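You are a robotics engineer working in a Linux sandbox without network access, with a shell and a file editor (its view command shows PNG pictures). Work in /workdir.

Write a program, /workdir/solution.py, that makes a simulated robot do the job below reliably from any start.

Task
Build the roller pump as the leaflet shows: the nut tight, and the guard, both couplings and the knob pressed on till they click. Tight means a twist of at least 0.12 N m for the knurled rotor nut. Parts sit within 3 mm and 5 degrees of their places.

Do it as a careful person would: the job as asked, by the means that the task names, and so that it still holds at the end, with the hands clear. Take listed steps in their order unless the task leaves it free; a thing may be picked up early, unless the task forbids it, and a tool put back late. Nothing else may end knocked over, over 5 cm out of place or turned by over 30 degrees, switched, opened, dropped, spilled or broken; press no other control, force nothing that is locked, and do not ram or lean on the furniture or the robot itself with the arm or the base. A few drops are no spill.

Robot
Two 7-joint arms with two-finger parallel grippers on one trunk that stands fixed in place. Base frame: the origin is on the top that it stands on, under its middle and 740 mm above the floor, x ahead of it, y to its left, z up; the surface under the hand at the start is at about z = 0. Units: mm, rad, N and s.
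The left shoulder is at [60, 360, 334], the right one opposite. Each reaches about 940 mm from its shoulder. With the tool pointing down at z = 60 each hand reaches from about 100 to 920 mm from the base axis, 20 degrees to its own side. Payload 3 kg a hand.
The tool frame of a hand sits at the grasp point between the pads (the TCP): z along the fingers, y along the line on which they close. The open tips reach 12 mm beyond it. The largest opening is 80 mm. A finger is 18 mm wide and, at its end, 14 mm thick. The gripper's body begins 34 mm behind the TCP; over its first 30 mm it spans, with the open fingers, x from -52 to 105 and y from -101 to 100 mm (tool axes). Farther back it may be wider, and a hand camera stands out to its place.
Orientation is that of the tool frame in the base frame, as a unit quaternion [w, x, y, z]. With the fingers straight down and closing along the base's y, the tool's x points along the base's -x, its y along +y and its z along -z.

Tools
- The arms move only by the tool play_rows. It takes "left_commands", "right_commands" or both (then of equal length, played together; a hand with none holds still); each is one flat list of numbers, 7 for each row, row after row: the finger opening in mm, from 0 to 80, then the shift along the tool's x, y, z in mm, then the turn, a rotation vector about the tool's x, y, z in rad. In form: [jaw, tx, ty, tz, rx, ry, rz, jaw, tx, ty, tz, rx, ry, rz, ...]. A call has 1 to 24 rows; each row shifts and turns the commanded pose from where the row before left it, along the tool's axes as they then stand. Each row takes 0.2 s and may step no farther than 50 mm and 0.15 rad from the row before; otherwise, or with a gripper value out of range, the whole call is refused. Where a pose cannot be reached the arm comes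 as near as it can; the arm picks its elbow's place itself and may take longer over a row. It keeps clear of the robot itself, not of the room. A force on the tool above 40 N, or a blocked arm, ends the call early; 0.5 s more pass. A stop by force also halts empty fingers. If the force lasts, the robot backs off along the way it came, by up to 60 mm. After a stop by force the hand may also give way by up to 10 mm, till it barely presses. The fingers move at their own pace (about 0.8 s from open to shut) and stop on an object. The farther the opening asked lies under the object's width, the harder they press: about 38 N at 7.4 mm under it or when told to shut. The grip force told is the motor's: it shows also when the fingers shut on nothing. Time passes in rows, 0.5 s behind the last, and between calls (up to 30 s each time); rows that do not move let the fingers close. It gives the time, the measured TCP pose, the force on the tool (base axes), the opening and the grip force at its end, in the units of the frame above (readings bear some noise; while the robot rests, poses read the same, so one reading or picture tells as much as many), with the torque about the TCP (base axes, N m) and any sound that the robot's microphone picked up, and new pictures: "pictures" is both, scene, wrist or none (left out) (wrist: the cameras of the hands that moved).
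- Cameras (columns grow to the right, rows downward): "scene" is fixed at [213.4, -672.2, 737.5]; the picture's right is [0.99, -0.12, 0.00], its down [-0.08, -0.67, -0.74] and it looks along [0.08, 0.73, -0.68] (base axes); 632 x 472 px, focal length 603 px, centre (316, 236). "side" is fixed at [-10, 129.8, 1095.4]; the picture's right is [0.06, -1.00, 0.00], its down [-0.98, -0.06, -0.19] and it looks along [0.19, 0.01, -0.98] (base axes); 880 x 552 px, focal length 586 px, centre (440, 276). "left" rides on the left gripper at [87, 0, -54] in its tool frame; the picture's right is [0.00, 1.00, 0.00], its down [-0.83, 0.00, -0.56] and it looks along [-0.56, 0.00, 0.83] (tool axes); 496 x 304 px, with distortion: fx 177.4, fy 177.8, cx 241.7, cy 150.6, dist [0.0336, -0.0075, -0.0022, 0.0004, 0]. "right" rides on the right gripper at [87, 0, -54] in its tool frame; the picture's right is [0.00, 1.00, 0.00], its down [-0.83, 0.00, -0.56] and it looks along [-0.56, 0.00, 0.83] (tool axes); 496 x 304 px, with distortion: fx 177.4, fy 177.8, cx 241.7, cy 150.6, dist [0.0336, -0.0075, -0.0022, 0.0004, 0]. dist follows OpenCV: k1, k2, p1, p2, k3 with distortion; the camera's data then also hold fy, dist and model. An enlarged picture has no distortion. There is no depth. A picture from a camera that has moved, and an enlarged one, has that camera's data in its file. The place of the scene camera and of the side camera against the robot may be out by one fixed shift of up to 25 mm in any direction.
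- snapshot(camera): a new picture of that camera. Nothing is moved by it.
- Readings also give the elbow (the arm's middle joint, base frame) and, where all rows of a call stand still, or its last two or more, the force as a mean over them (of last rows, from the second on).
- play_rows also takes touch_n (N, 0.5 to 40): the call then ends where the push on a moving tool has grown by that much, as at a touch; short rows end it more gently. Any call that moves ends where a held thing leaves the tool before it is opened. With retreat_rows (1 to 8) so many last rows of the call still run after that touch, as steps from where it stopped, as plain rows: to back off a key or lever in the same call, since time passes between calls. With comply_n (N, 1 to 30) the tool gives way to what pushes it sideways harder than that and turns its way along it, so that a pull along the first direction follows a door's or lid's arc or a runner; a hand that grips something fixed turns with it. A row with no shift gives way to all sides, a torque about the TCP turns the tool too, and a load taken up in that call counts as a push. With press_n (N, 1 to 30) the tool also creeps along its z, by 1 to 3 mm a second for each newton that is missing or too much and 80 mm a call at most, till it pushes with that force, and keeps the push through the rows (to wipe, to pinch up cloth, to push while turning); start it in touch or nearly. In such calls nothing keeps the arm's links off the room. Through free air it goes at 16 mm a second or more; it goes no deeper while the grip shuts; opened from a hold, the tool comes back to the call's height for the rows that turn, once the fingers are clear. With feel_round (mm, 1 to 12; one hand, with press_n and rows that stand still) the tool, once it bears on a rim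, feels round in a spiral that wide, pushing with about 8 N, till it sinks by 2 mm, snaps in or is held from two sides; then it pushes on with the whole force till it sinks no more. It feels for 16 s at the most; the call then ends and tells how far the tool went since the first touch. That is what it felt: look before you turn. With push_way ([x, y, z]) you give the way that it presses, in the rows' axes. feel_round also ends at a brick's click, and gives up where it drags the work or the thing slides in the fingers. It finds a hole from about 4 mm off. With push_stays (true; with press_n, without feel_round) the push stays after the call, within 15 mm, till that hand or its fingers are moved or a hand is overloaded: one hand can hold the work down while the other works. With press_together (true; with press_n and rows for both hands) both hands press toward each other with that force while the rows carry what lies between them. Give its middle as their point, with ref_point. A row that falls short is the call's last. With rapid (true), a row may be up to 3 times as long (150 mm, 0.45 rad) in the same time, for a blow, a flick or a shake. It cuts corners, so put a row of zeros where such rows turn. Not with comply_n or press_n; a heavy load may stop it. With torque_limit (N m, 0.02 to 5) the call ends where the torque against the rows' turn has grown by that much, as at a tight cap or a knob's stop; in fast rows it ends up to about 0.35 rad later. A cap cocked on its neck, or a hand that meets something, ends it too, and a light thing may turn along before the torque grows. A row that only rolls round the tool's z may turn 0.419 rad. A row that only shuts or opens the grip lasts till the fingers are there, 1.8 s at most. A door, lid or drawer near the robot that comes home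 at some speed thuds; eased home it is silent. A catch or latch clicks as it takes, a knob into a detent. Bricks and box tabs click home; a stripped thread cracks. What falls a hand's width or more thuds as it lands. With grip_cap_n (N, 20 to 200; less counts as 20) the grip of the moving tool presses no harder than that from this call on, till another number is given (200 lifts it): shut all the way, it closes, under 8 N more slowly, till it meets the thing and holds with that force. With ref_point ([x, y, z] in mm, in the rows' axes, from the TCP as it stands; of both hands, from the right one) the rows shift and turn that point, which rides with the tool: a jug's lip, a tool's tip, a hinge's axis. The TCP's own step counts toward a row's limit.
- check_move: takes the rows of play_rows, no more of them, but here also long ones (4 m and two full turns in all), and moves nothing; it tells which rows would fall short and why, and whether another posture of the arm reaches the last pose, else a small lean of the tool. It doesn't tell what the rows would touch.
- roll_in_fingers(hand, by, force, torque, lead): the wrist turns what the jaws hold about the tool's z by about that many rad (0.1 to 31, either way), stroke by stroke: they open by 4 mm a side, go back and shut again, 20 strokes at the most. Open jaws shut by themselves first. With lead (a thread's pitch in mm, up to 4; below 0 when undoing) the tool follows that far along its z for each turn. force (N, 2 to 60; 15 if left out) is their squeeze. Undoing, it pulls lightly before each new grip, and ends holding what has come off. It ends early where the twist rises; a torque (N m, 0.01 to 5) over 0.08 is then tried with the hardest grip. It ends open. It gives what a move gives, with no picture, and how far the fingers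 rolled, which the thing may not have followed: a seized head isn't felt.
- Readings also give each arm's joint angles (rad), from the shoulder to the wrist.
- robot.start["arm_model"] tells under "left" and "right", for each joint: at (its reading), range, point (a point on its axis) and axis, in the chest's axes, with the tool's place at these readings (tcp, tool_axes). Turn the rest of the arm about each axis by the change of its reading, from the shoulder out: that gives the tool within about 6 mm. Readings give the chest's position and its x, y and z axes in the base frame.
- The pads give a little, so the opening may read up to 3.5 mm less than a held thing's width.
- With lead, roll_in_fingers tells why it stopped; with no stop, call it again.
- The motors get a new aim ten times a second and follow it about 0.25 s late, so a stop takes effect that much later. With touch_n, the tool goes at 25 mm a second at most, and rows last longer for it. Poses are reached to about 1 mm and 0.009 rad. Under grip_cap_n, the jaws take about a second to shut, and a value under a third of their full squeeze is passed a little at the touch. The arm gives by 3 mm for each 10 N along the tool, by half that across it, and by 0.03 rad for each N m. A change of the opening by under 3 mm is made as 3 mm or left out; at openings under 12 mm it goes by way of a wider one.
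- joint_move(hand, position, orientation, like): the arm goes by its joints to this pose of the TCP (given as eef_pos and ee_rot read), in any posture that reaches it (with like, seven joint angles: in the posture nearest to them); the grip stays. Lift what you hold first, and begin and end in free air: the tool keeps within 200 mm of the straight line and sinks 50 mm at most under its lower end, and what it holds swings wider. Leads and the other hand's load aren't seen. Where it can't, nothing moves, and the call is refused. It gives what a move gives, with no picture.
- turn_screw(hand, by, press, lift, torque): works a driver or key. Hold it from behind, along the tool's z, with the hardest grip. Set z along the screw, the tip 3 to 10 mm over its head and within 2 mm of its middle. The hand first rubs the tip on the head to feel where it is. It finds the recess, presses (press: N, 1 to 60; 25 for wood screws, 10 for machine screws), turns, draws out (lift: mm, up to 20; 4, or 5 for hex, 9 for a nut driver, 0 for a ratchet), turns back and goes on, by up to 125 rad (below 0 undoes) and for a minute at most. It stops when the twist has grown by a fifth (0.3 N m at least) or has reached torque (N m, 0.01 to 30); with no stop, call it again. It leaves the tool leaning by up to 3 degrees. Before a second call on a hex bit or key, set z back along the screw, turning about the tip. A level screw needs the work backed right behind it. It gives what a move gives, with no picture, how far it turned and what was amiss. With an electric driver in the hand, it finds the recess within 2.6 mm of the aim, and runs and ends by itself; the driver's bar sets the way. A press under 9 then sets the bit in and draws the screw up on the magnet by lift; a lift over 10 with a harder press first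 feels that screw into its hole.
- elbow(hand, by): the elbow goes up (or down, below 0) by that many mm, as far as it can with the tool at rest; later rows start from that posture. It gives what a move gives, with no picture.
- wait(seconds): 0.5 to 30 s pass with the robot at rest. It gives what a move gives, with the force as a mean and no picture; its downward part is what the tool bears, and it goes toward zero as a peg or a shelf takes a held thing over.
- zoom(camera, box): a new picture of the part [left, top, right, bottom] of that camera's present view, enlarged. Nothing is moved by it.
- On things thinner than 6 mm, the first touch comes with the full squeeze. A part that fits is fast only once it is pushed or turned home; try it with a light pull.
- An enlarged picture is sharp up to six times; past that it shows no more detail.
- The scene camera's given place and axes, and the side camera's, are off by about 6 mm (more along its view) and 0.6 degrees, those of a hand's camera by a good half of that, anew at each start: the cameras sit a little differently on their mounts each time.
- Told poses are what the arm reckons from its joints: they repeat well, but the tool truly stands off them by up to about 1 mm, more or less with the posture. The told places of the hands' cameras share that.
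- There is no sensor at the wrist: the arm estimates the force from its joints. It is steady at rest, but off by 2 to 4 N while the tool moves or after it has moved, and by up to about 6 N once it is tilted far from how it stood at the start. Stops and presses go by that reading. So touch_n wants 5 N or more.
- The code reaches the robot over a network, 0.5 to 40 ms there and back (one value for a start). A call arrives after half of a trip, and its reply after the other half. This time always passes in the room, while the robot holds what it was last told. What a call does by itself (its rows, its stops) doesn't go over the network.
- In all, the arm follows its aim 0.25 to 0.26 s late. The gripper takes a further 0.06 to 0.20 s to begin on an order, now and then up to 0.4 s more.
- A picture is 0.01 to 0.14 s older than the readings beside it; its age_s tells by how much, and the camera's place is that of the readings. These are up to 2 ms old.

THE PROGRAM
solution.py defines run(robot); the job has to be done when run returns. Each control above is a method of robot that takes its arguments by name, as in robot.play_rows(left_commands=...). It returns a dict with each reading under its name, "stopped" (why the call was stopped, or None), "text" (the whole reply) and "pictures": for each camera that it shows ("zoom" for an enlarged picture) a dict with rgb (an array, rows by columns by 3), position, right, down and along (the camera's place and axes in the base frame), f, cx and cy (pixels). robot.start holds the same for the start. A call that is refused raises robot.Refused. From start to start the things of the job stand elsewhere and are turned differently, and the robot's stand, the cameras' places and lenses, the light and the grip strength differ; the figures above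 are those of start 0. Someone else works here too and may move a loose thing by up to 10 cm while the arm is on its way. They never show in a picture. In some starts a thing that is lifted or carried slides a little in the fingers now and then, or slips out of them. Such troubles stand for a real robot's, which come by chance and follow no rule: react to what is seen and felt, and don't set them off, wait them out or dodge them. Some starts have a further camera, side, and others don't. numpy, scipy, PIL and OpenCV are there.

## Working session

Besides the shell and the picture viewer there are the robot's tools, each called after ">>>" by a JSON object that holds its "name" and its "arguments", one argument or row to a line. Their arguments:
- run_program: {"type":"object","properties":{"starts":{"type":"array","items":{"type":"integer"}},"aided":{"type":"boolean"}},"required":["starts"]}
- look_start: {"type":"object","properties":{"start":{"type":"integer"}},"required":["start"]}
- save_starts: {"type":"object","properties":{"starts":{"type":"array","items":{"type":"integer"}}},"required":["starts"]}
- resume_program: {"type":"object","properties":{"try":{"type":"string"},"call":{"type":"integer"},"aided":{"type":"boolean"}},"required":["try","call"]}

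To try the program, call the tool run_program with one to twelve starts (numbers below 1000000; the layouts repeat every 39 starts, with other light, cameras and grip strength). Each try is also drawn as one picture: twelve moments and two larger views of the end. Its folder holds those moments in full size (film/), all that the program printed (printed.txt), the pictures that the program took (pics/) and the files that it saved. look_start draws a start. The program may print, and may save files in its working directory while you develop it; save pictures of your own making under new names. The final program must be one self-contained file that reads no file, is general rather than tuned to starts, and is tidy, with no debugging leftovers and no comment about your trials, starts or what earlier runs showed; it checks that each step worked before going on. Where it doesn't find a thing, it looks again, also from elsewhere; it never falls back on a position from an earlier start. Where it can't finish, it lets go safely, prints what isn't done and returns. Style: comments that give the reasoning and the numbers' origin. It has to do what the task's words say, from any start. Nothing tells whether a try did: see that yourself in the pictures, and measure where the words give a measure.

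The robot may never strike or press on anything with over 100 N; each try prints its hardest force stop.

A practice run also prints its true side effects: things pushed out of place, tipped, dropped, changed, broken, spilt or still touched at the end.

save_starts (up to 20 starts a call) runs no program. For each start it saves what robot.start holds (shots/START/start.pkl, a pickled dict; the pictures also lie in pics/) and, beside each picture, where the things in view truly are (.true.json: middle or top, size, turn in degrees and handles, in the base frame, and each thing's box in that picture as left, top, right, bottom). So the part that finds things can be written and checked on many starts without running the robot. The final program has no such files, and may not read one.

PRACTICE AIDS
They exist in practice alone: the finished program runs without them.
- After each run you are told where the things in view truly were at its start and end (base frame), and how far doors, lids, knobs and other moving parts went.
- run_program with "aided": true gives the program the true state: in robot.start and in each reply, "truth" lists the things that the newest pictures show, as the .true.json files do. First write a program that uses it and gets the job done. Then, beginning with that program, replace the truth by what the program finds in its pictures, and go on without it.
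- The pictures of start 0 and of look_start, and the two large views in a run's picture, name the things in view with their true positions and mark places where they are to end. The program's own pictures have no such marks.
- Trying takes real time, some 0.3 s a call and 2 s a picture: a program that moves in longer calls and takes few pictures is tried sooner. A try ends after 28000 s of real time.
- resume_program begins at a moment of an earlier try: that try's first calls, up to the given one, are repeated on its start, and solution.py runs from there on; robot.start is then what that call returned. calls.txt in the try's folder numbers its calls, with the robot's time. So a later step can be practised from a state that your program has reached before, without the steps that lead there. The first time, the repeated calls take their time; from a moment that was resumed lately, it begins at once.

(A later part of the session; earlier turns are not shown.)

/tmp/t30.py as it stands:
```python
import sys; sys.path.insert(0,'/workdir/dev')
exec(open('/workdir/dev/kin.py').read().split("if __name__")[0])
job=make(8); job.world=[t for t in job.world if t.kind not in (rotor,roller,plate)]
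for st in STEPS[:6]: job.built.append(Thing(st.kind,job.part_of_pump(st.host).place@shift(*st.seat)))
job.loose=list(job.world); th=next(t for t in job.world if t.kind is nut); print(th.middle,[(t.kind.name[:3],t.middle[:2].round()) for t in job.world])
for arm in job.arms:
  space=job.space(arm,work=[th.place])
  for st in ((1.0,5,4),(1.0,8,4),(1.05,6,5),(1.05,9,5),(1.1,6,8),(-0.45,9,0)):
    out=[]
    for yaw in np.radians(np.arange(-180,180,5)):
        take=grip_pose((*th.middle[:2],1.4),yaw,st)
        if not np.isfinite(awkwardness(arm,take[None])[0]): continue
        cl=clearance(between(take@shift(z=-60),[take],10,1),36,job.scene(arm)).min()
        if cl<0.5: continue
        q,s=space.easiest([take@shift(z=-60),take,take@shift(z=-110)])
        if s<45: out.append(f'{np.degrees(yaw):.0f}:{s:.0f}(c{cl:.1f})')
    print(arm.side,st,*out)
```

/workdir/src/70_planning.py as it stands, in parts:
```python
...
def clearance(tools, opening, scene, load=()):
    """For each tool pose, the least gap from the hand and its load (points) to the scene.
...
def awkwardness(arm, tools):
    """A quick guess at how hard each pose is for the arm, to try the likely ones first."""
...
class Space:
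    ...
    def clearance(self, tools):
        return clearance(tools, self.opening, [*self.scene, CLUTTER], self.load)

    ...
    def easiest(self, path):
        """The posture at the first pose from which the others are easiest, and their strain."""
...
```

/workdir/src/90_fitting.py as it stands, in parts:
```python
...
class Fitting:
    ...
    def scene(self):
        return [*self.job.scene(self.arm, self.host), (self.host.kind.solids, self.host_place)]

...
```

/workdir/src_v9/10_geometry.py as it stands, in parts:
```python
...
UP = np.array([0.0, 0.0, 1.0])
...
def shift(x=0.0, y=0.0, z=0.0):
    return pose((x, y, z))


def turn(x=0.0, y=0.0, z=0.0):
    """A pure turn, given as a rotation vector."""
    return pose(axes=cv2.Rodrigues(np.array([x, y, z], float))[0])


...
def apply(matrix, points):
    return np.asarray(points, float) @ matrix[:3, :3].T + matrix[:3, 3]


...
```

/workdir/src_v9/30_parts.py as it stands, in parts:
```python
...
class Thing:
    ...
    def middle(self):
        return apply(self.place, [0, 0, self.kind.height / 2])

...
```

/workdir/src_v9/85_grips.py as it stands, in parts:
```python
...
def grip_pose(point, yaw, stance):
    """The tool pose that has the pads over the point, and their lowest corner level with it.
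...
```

```bash
cd /workdir && export OMP_NUM_THREADS=1 && cat > /tmp/t31.py <<'E'
exec(open('/tmp/t30.py').read().split("for arm in job.arms")[0])
for arm in job.arms:
  space=job.space(arm,work=[th.place])
  for t,c in ((1.0,3),(1.1,3),(1.15,0),(1.15,3),(1.15,6)):
    out=[]; st=(t,c+9*(np.sin(t)-np.cos(t)),0)
    for yaw in np.radians(np.arange(-180,180,7.5)):
        take=grip_pose((*th.middle[:2],14),yaw,st)
        if not np.isfinite(awkwardness(arm,take[None])[0]): continue
        cl=clearance([take],0,job.scene(arm,th)).min()
        if cl<0.5: continue
        away=apply(turn(z=yaw),(60,0,0))
        q,s=space.easiest([take@shift(z=-60),shift(z=8)@take,take,shift(*away)@take,shift(*away+30*UP)@take])
        if s<45: out.append(f'{np.degrees(yaw):.0f}:{s:.0f}(c{cl:.1f})')
    print(arm.side,t,c,*out)
E
time python3 /tmp/t31.py; grep -E "^ *(2[67][0-9]|280) " runs/041_start8/calls.txt | tail -3; cat dev/resume.py
```

```text
[ 11. 256.   7.] [('cas', array([ 305., -204.])), ('nut', array([ 11., 256.])), ('gua', array([ 202., -531.])), ('inl', array([ 319., -388.])), ('out', array([304.,  71.])), ('kno', array([  40., -229.]))]
left 1.0 3
left 1.1 3 -128:6(c5.1) -68:34(c5.1) -60:28(c5.1)
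left 1.15 0 -128:6(c0.8) -60:29(c0.8)
left 1.15 3 -128:6(c0.8) -60:7(c0.8)
left 1.15 6 -135:29(c0.8) -128:7(c0.8) -60:6(c0.8)
right 1.0 3
right 1.1 3
right 1.15 0
right 1.15 3
right 1.15 6 -135:44(c0.8)
278 385.7 s zoom
279 397.8 s play_rows
280 400.0 s joint_move
"""resume.py RUN STEP [extra run file]: build solution.py to go on from that step; prints the call number."""
import sys, pickle, base64, subprocess
run, k = sys.argv[1], int(sys.argv[2])
blob = open(f'/workdir/runs/{run}/state{k:02d}.pkl', 'rb').read()
open('/tmp/_resume.py', 'w').write(f'BLOB = {base64.b64encode(blob)!r}\n' + '''
def run(robot):
    job, k = RESTORE(robot, BLOB)
    try:
        for j in range(k, len(STEPS)):
            CHECKPOINT(job, j)
            job.carry_out(STEPS[j])
    except Unfinished as reason:
        print(reason)
    job.use(None)
''')
subprocess.run(['python3', '/workdir/dev/build.py', 'dev', '/tmp/_resume.py', *sys.argv[3:]])
print('try', run, 'call', pickle.loads(blob)['calls'])
real	0m2.652s
user	0m2.341s
sys	0m0.196s
```

```bash
cd /workdir && ls && wc -l src/*.py
```

```text
dev
pics
runs
shots
solution.py
src
src_v7
src_v8
src_v9
start0
view
    14 src/00_head.py
    86 src/10_geometry.py
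   159 src/20_shapes.py
    93 src/30_parts.py
   163 src/40_views.py
   172 src/50_finding.py
    68 src/55_linkage.py
   231 src/60_arm.py
   216 src/70_planning.py
   216 src/80_bench.py
   124 src/85_grips.py
   256 src/87_handling.py
   225 src/90_fitting.py
    71 src/95_job.py
  2094 total
```

```bash
cd /workdir && cat src/00_head.py src/10_geometry.py src/20_shapes.py src/30_parts.py
```

```text
"""Builds the roller pump of the leaflet with two arms and their hand cameras."""

import contextlib
import functools
import itertools
import re
from dataclasses import dataclass

import cv2
import numpy as np
from scipy.spatial.distance import cdist
from scipy.spatial.transform import Rotation


# ---------------------------------------------------------------------------------------------
# Poses: 4 x 4 matrices, lengths in mm
# ---------------------------------------------------------------------------------------------

UP = np.array([0.0, 0.0, 1.0])


def pose(position=(0, 0, 0), axes=None):
    matrix = np.eye(4)
    matrix[:3, 3] = position
    if axes is not None:
        matrix[:3, :3] = axes
    return matrix


def shift(x=0.0, y=0.0, z=0.0):
    return pose((x, y, z))


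def turn(x=0.0, y=0.0, z=0.0):
    """A pure turn, given as a rotation vector."""
    return pose(axes=cv2.Rodrigues(np.array([x, y, z], float))[0])


def inverse(matrix):
    return pose(-matrix[:3, :3].T @ matrix[:3, 3], matrix[:3, :3].T)


def apply(matrix, points):
    return np.asarray(points, float) @ matrix[:3, :3].T + matrix[:3, 3]


def apply_each(matrices, points):
    """The points in each of the poses: an array of poses by points by 3."""
    matrices = np.asarray(matrices)
    return points @ matrices[:, :3, :3].transpose(0, 2, 1) + matrices[:, None, :3, 3]


def rotation_vector(matrix):
    return Rotation.from_matrix(matrix[:3, :3]).as_rotvec()


def heading(matrix):
    """The direction of a pose's x axis, seen from above."""
    return np.arctan2(matrix[1, 0], matrix[0, 0])


def lean(matrix):
    """How far a pose's z axis is from pointing up."""
    return np.arccos(np.clip(matrix[2, 2], -1, 1))


def wrap(angle, period=2 * np.pi):
    return (angle + period / 2) % period - period / 2


def upright(x, y, z=0.0, yaw=0.0):
    return shift(x, y, z) @ turn(z=yaw)


def moved(matrix, step):
    """The pose after a step (shift, rotation vector) along its own axes."""
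    return matrix @ shift(*step[:3]) @ turn(*step[3:])


def between(start, path, step, swing):
    """Poses from the start through the path, at most so many mm and rad apart."""
    poses = [start]
    for goal in path:
        here = poses[-1]
        way, angle = goal[:3, 3] - here[:3, 3], rotation_vector(inverse(here) @ goal)
        count = int(max(norm(way) / step, norm(angle) / swing) - 1e-6) + 1
        poses += [shift(*way * k / count) @ here @ turn(*angle * k / count)
                  for k in range(1, count + 1)]
    return poses


def norm(vector):
    return np.linalg.norm(vector, axis=-1)



def grid(low, high, spacing, height):
    """Level points from corner to corner, as an array of rows (y) by columns (x) by 3."""
    x, y = np.meshgrid(*(np.arange(a, b + 1e-6, spacing) for a, b in zip(low, high)))
    return np.dstack([x, y, np.full(x.shape, float(height))])
# ---------------------------------------------------------------------------------------------
# Shapes: every solid is a profile swept round a point (a turned part) or round a rectangle
# ---------------------------------------------------------------------------------------------

SKIN = 0.7  # how far under its surface the points lie that stand for a solid


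class Solid:
    """A profile of (distance from the core, height) corners, swept round the core rectangle.

    The profile runs anticlockwise: out along the bottom, up the outside, in along the top and,
    if it is hollow, down the bore. `lines` are the corners that show as a line even where
    they are not on the outline. A solid that isn't `drawn` only hides what is behind it.
    """

    def __init__(self, profile, at=(0, 0), core=(0, 0), lines=(), drawn=True, opaque=True):
        self.profile = np.array(profile, float)
        self.at, self.core = np.array(at, float), np.array(core, float)
        self.lines, self.drawn, self.opaque = lines, drawn, opaque
        step = np.roll(self.profile, -1, 0) - self.profile
        self.normals = np.stack([step[:, 1], -step[:, 0]], 1) / norm(step)[:, None]
        self.bore, self.radius = self.profile[:, 0].min() or -np.inf, self.profile[:, 0].max()
        self.low, self.high = self.profile[:, 1].min(), self.profile[:, 1].max()
        # The section as a 0.1 mm grid, worn down by 0.2 mm so that no edge hides itself.
        cells = np.round((self.profile - [0, self.low]) * 10 + 4).astype(np.int32)
        cells[cells[:, 0] == 4, 0] = 0
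        self.section = np.zeros(cells.max(0)[::-1] + 5, np.uint8)
        cv2.fillPoly(self.section, [cells], 1)
        self.section = cv2.erode(self.section, np.ones((5, 5), np.uint8)).astype(bool)

    def outward(self, points):
        """Level distance of points from the core."""
        return norm(np.maximum(np.abs(points[..., :2] - self.at) - self.core, 0))

    def distance(self, points):
        """Distance of points from the solid, taken as a plain tube; 0 or less inside."""
        outward = self.outward(points)
        beside = np.maximum(outward - self.radius, self.bore - outward)
        over = np.maximum(points[..., 2] - self.high, self.low - points[..., 2])
        outside = np.hypot(np.maximum(beside, 0), np.maximum(over, 0))
        return outside + np.minimum(np.maximum(beside, over), 0)

    def hides(self, points, eye):
        """Which of the points lie behind this solid, seen from the eye."""
        ray = eye - points
        ray[np.abs(ray) < 1e-9] = 1e-9
        low = np.append(self.at - self.core - self.radius, self.low)
        high = np.append(self.at + self.core + self.radius, self.high)
        first, second = (low - points) / ray, (high - points) / ray
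        enter = np.maximum(np.minimum(first, second).max(1), 0)
        leave = np.minimum(np.maximum(first, second).min(1), 1)
        hidden = enter < leave
        if hidden.any():
            along = np.linspace(enter[hidden], leave[hidden], 40).T[..., None]
            probes = points[hidden, None] + along * ray[hidden, None]
            rows = np.clip((probes[..., 2] - self.low) * 10 + 4.5, 0, len(self.section) - 1)
            columns = np.minimum(self.outward(probes) * 10 + 4.5, self.section.shape[1] - 1)
            hidden[hidden] = self.section[rows.astype(int), columns.astype(int)].any(1)
        return hidden

    def rim(self, distance, spacing):
        """Points and outward directions round the core, at that distance from it."""
        count = max(2 if self.core.any() else 3, int(distance * np.pi / 2 / spacing + 0.5))
        angle = (np.arange(4 * count) + 0.5) * np.pi / 2 / count
        out = [np.stack([np.cos(angle), np.sin(angle)], 1)]
        feet = [np.sign(out[0]) * self.core]
        for axis in (0, 1):
            count = int(2 * self.core[axis] / spacing)
            for side in (-1, 1):
                foot, way = np.zeros((count, 2)), np.zeros((count, 2))
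                foot[:, axis] = ((np.arange(count) + 0.5) * 2 / max(count, 1) - 1) * self.core[axis]
                foot[:, 1 - axis], way[:, 1 - axis] = side * self.core[1 - axis], side
                feet.append(foot)
                out.append(way)
        out = np.vstack(out)
        return self.at + np.vstack(feet) + distance * out, out

    def filling(self):
        """Points just under the solid's outside, which show how far its patch should reach."""
        spacing = max(3.0, (self.radius + self.core.max()) / 8)
        level = self.rim(self.radius - SKIN, spacing)[0]
        heights = np.linspace(self.low + SKIN, self.high - SKIN, 3)
        return np.vstack([np.column_stack([level, np.full(len(level), z)]) for z in heights])

    def edges(self, eye, spacing):
        """Points and tangents of the lines that the eye would see, if nothing were in the way."""
        def facing(points, out, normal):
            ray = eye - points
            return normal[0] * (ray[:, :2] * out).sum(1) + normal[1] * ray[:, 2] > 0

        found = []
        angle = (np.arange(120) + 0.5) * np.pi / 60
        around = np.stack([np.cos(angle), np.sin(angle)], 1)
        feet = self.at + np.sign(around) * self.core
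        for i, (distance, height) in enumerate(self.profile):
            before, after = self.normals[i - 1], self.normals[i]
            if distance > 0:
                level, out = self.rim(distance, spacing)
                points = np.column_stack([level, np.full(len(level), height)])
                one, other = facing(points, out, before), facing(points, out, after)
                convex = before[0] * after[1] - before[1] * after[0] > 0
                keep = one | other if i in self.lines else (one != other) & convex
                tangents = np.column_stack([-out[:, 1], out[:, 0], np.zeros(len(out))])
                found.append((points[keep], tangents[keep], i, out[keep]))  #DEV found.append((points[keep], tangents[keep]))
            end = self.profile[(i + 1) % len(self.profile)]
            count = int((end[1] - height) / spacing)
            if after[0] > 0 and count > 0:
                starts = np.column_stack([feet + distance * around, np.full(120, height)])
                ends = np.column_stack([feet + end[0] * around, np.full(120, end[1])])
                seen = facing(starts, around, after)
                for k in np.flatnonzero(seen != np.roll(seen, 1)):
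                    way = ends[k] - starts[k]
                    points = starts[k] + np.outer((np.arange(count) + 0.5) / count, way)
                    found.append((points, np.tile(way / norm(way), (count, 1)), i + 0.5, np.tile(around[k], (count, 1))))  #DEV found.append((points, np.tile(way / norm(way), (count, 1))))
        return found


def post(radius, low, high, bevel=0.0, **options):
    """A solid cylinder, or with `core` a box, with a bevel round its top."""
    top = [(radius, high - bevel), (radius - bevel, high)] if bevel else [(radius, high)]
    return Solid([(0, low), (radius, low), *top, (0, high)], **options)


def block(half_x, half_y, low, high, corner=0.5, **options):
    return post(corner, low, high, core=(half_x - corner, half_y - corner), **options)


def tube(inner, outer, low, high, **options):
    return Solid([(inner, low), (outer, low), (outer, high), (inner, high)], **options)


def mark(radius, height, **options):
    """A line on a level face: the rim of a hole or of a patch of colour."""
    profile = [(0, height - 0.2), (radius - 0.2, height - 0.2), (radius, height), (0, height)]
    return Solid(profile, lines=(2,), opaque=False, **options)


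def hidden_by(scene, points, eye):
    """Which of the points (base frame) a scene, a list of (solids, pose), hides from the eye."""
    hidden = np.zeros(len(points), bool)
    for solids, place in scene:
        back = inverse(place)
        local, local_eye = apply(back, points), apply(back, eye)
        for solid in solids:
            if solid.opaque:
                hidden |= solid.hides(local, local_eye)
    return hidden




def gap(scene, points):
    """Distance of each point (base frame) from the nearest solid of a scene."""
    nearest = np.full(points.shape[:-1], np.inf)
    for solids, place in scene:
        local = apply(inverse(place), points)
        for solid in solids:
            nearest = np.minimum(nearest, solid.distance(local))
    return nearest

# ---------------------------------------------------------------------------------------------
# The pump. Sizes are the parts' own, in mm; each frame lies in the middle of the part's foot.
# ---------------------------------------------------------------------------------------------

PINS = [(17, 17), (-17, 17), (-17, -17), (17, -17)]
PORTS = {"inlet coupling": (61.2, -15.5), "outlet coupling": (61.2, 15.5)}
KNOB_SHAFT = (94.0, -36.0)
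DECK = 46.0  # height of the base's top; the base's frame lies on it, x towards the lugs

RING = Solid([(38.4, 0), (42, 0), (42, 4.4), (41.4, 5), (39, 5), (38.4, 4.4)])
LUGS = [block(7.8, 2.3, 0, 6, corner=1, at=(62, side * 29.05)) for side in (-1, 1)]
SHAFT = [block(3.9, 3.9, 0, 25), post(3, 25, 48.2, bevel=1.2)]
BOX = [block(90, 56, -DECK, 0, corner=3, at=(22, 0), drawn=False),
       block(112, 12, -DECK, 3 - DECK, at=(22, 0), drawn=False),  # its two tabs and their bolts
       *(post(5, 3 - DECK, 6 - DECK, at=(x, 0), drawn=False) for x in (-79, 123))]
DIAL = [post(5.8, 0, 2.2, bevel=0.4, at=KNOB_SHAFT), post(3, 2.2, 13.5, bevel=1.2, at=KNOB_SHAFT)]
BASE = [RING, *LUGS, *SHAFT, *DIAL, *BOX]

ROTOR = [block(24, 24, 0, 8, corner=7, lines=(2,)), block(6.9, 6.9, 8, 26.6, lines=(2,)),
         *(post(2.9, 8, 32.7, bevel=1.2, at=pin) for pin in PINS)]
ROLLER = [Solid([(3.2, 0), (9.5, 0), (10, 0.5), (10, 17.5), (9.5, 18), (4.3, 18), (3.2, 16.9)],
                lines=(3, 4, 5, 6))]
PLATE = [block(24, 24, 0, 8, corner=7, lines=(2,)),
         *(mark(3.65, 8, at=at) for at in [(0, 0), *PINS])]
NUT = [Solid([(0, 0), (7, 0), (7, 3.7), (12.05, 3.7), (12.05, 14), (0, 14)], lines=(4,)),
       mark(3.4, 14)]
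CASSETTE = [tube(42.9, 48, 0, 39.5, lines=(2, 3)),
            block(13.8, 25.9, 0, 39, corner=1, at=(60, 0), lines=(2,)),
            *(post(10, 39, 40.4, at=port, lines=(2,)) for port in PORTS.values()),
            *(post(4, 40.4, 48.8, bevel=1.2, at=port) for port in PORTS.values())]
# The guard is clear; only a band round its rim and a ring round its handle show.
GUARD = [post(48, 0, 7.4, drawn=False, opaque=False), tube(45.8, 48, 5.7, 7.4),
         post(18, 7.4, 23.4, drawn=False, opaque=False), tube(16.5, 18, 21.7, 22.7)]
KNOB = [post(13.1, 0, 17.4, bevel=1.4), mark(10, 17.5)]
COUPLING = [Solid([(0, 0), (8.05, 0), (8.5, 0.45), (8.5, 13), (7.5, 14), (0, 14)], lines=(3,)),
            Solid([(0, 14), (2.95, 14), (2.95, 18), (4, 18), (2.95, 23), (4, 23), (2.8, 29), (0, 29)],
                  lines=(6,)), mark(1.7, 29)]


@dataclass(eq=False)
class Kind:
    """What is known of a part before it is seen."""
    name: str
    solids: list
    colour: str
    band: tuple  # inner and outer radius and height of the patch of that colour, seen from above
    period: float  # the turn about its z after which it looks the same; 0 if it is round
    leans: tuple = (0,)  # how far it is tipped in each way that it can rest, the usual one first
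    tinted: int = 2  # how many of its solids, from the first on, have the colour

    def __post_init__(self):
        self.height = max(solid.high for solid in self.solids)
        self.radius = max(norm(solid.at) + norm(solid.core) + solid.radius for solid in self.solids)
        self.cloud = np.vstack([solid.filling() for solid in self.solids[:self.tinted]])
        self.hull = np.vstack([solid.filling() for solid in self.solids
                               if solid.high - solid.low > SKIN])
        self.rests = [self.resting(turn(y=angle)) for angle in self.leans]

    def resting(self, turned):
        """The part's pose if, so turned, it lies on the table with its middle over the origin."""
        x, y, _ = apply(turned, (0, 0, self.cloud[:, 2].mean()))
        return shift(-x, -y, SKIN - apply(turned, self.hull)[:, 2].min()) @ turned


@dataclass(eq=False)
class Thing:
    """A part where it was seen, with the share of its outline that the picture bore out."""
    kind: Kind
    place: np.ndarray
    score: float = 1.0

    @property
    def middle(self):
        return apply(self.place, [0, 0, self.kind.height / 2])

    @property
    def lying(self):
        return 0.5 < lean(self.place) < 2.6


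QUARTER, HALF, WHOLE = np.pi / 2, np.pi, 2 * np.pi
base = Kind("pump base", BASE, "dark", (38, 43, DECK + 3), WHOLE, tinted=3)
# On its side, the rotor rests on an edge of its plate and on the tips of two pins.
rotor = Kind("rotor", ROTOR, "orange", (0, 24, 7), QUARTER, (0, QUARTER + 0.17, HALF))
roller = Kind("roller", ROLLER, "grey", (0, 11, 14), 0, (0, QUARTER), tinted=1)
plate = Kind("plate", PLATE, "yellow", (0, 24, 6), QUARTER, (0, QUARTER), tinted=1)
nut = Kind("nut", NUT, "dark", (0, 12, 10), 0, (0, QUARTER, HALF), tinted=1)
cassette = Kind("cassette", CASSETTE, "teal", (38, 52, 30), WHOLE)
guard = Kind("guard", GUARD, "grey", (0, 47, 8), 0, tinted=1)
knob = Kind("knob", KNOB, "grey", (0, 13, 12), 0, (0, QUARTER, HALF), tinted=1)
inlet = Kind("inlet coupling", COUPLING, "blue", (0, 10, 9), 0, (QUARTER, 0))
outlet = Kind("outlet coupling", COUPLING, "red", (0, 10, 9), 0, (QUARTER, 0))
```

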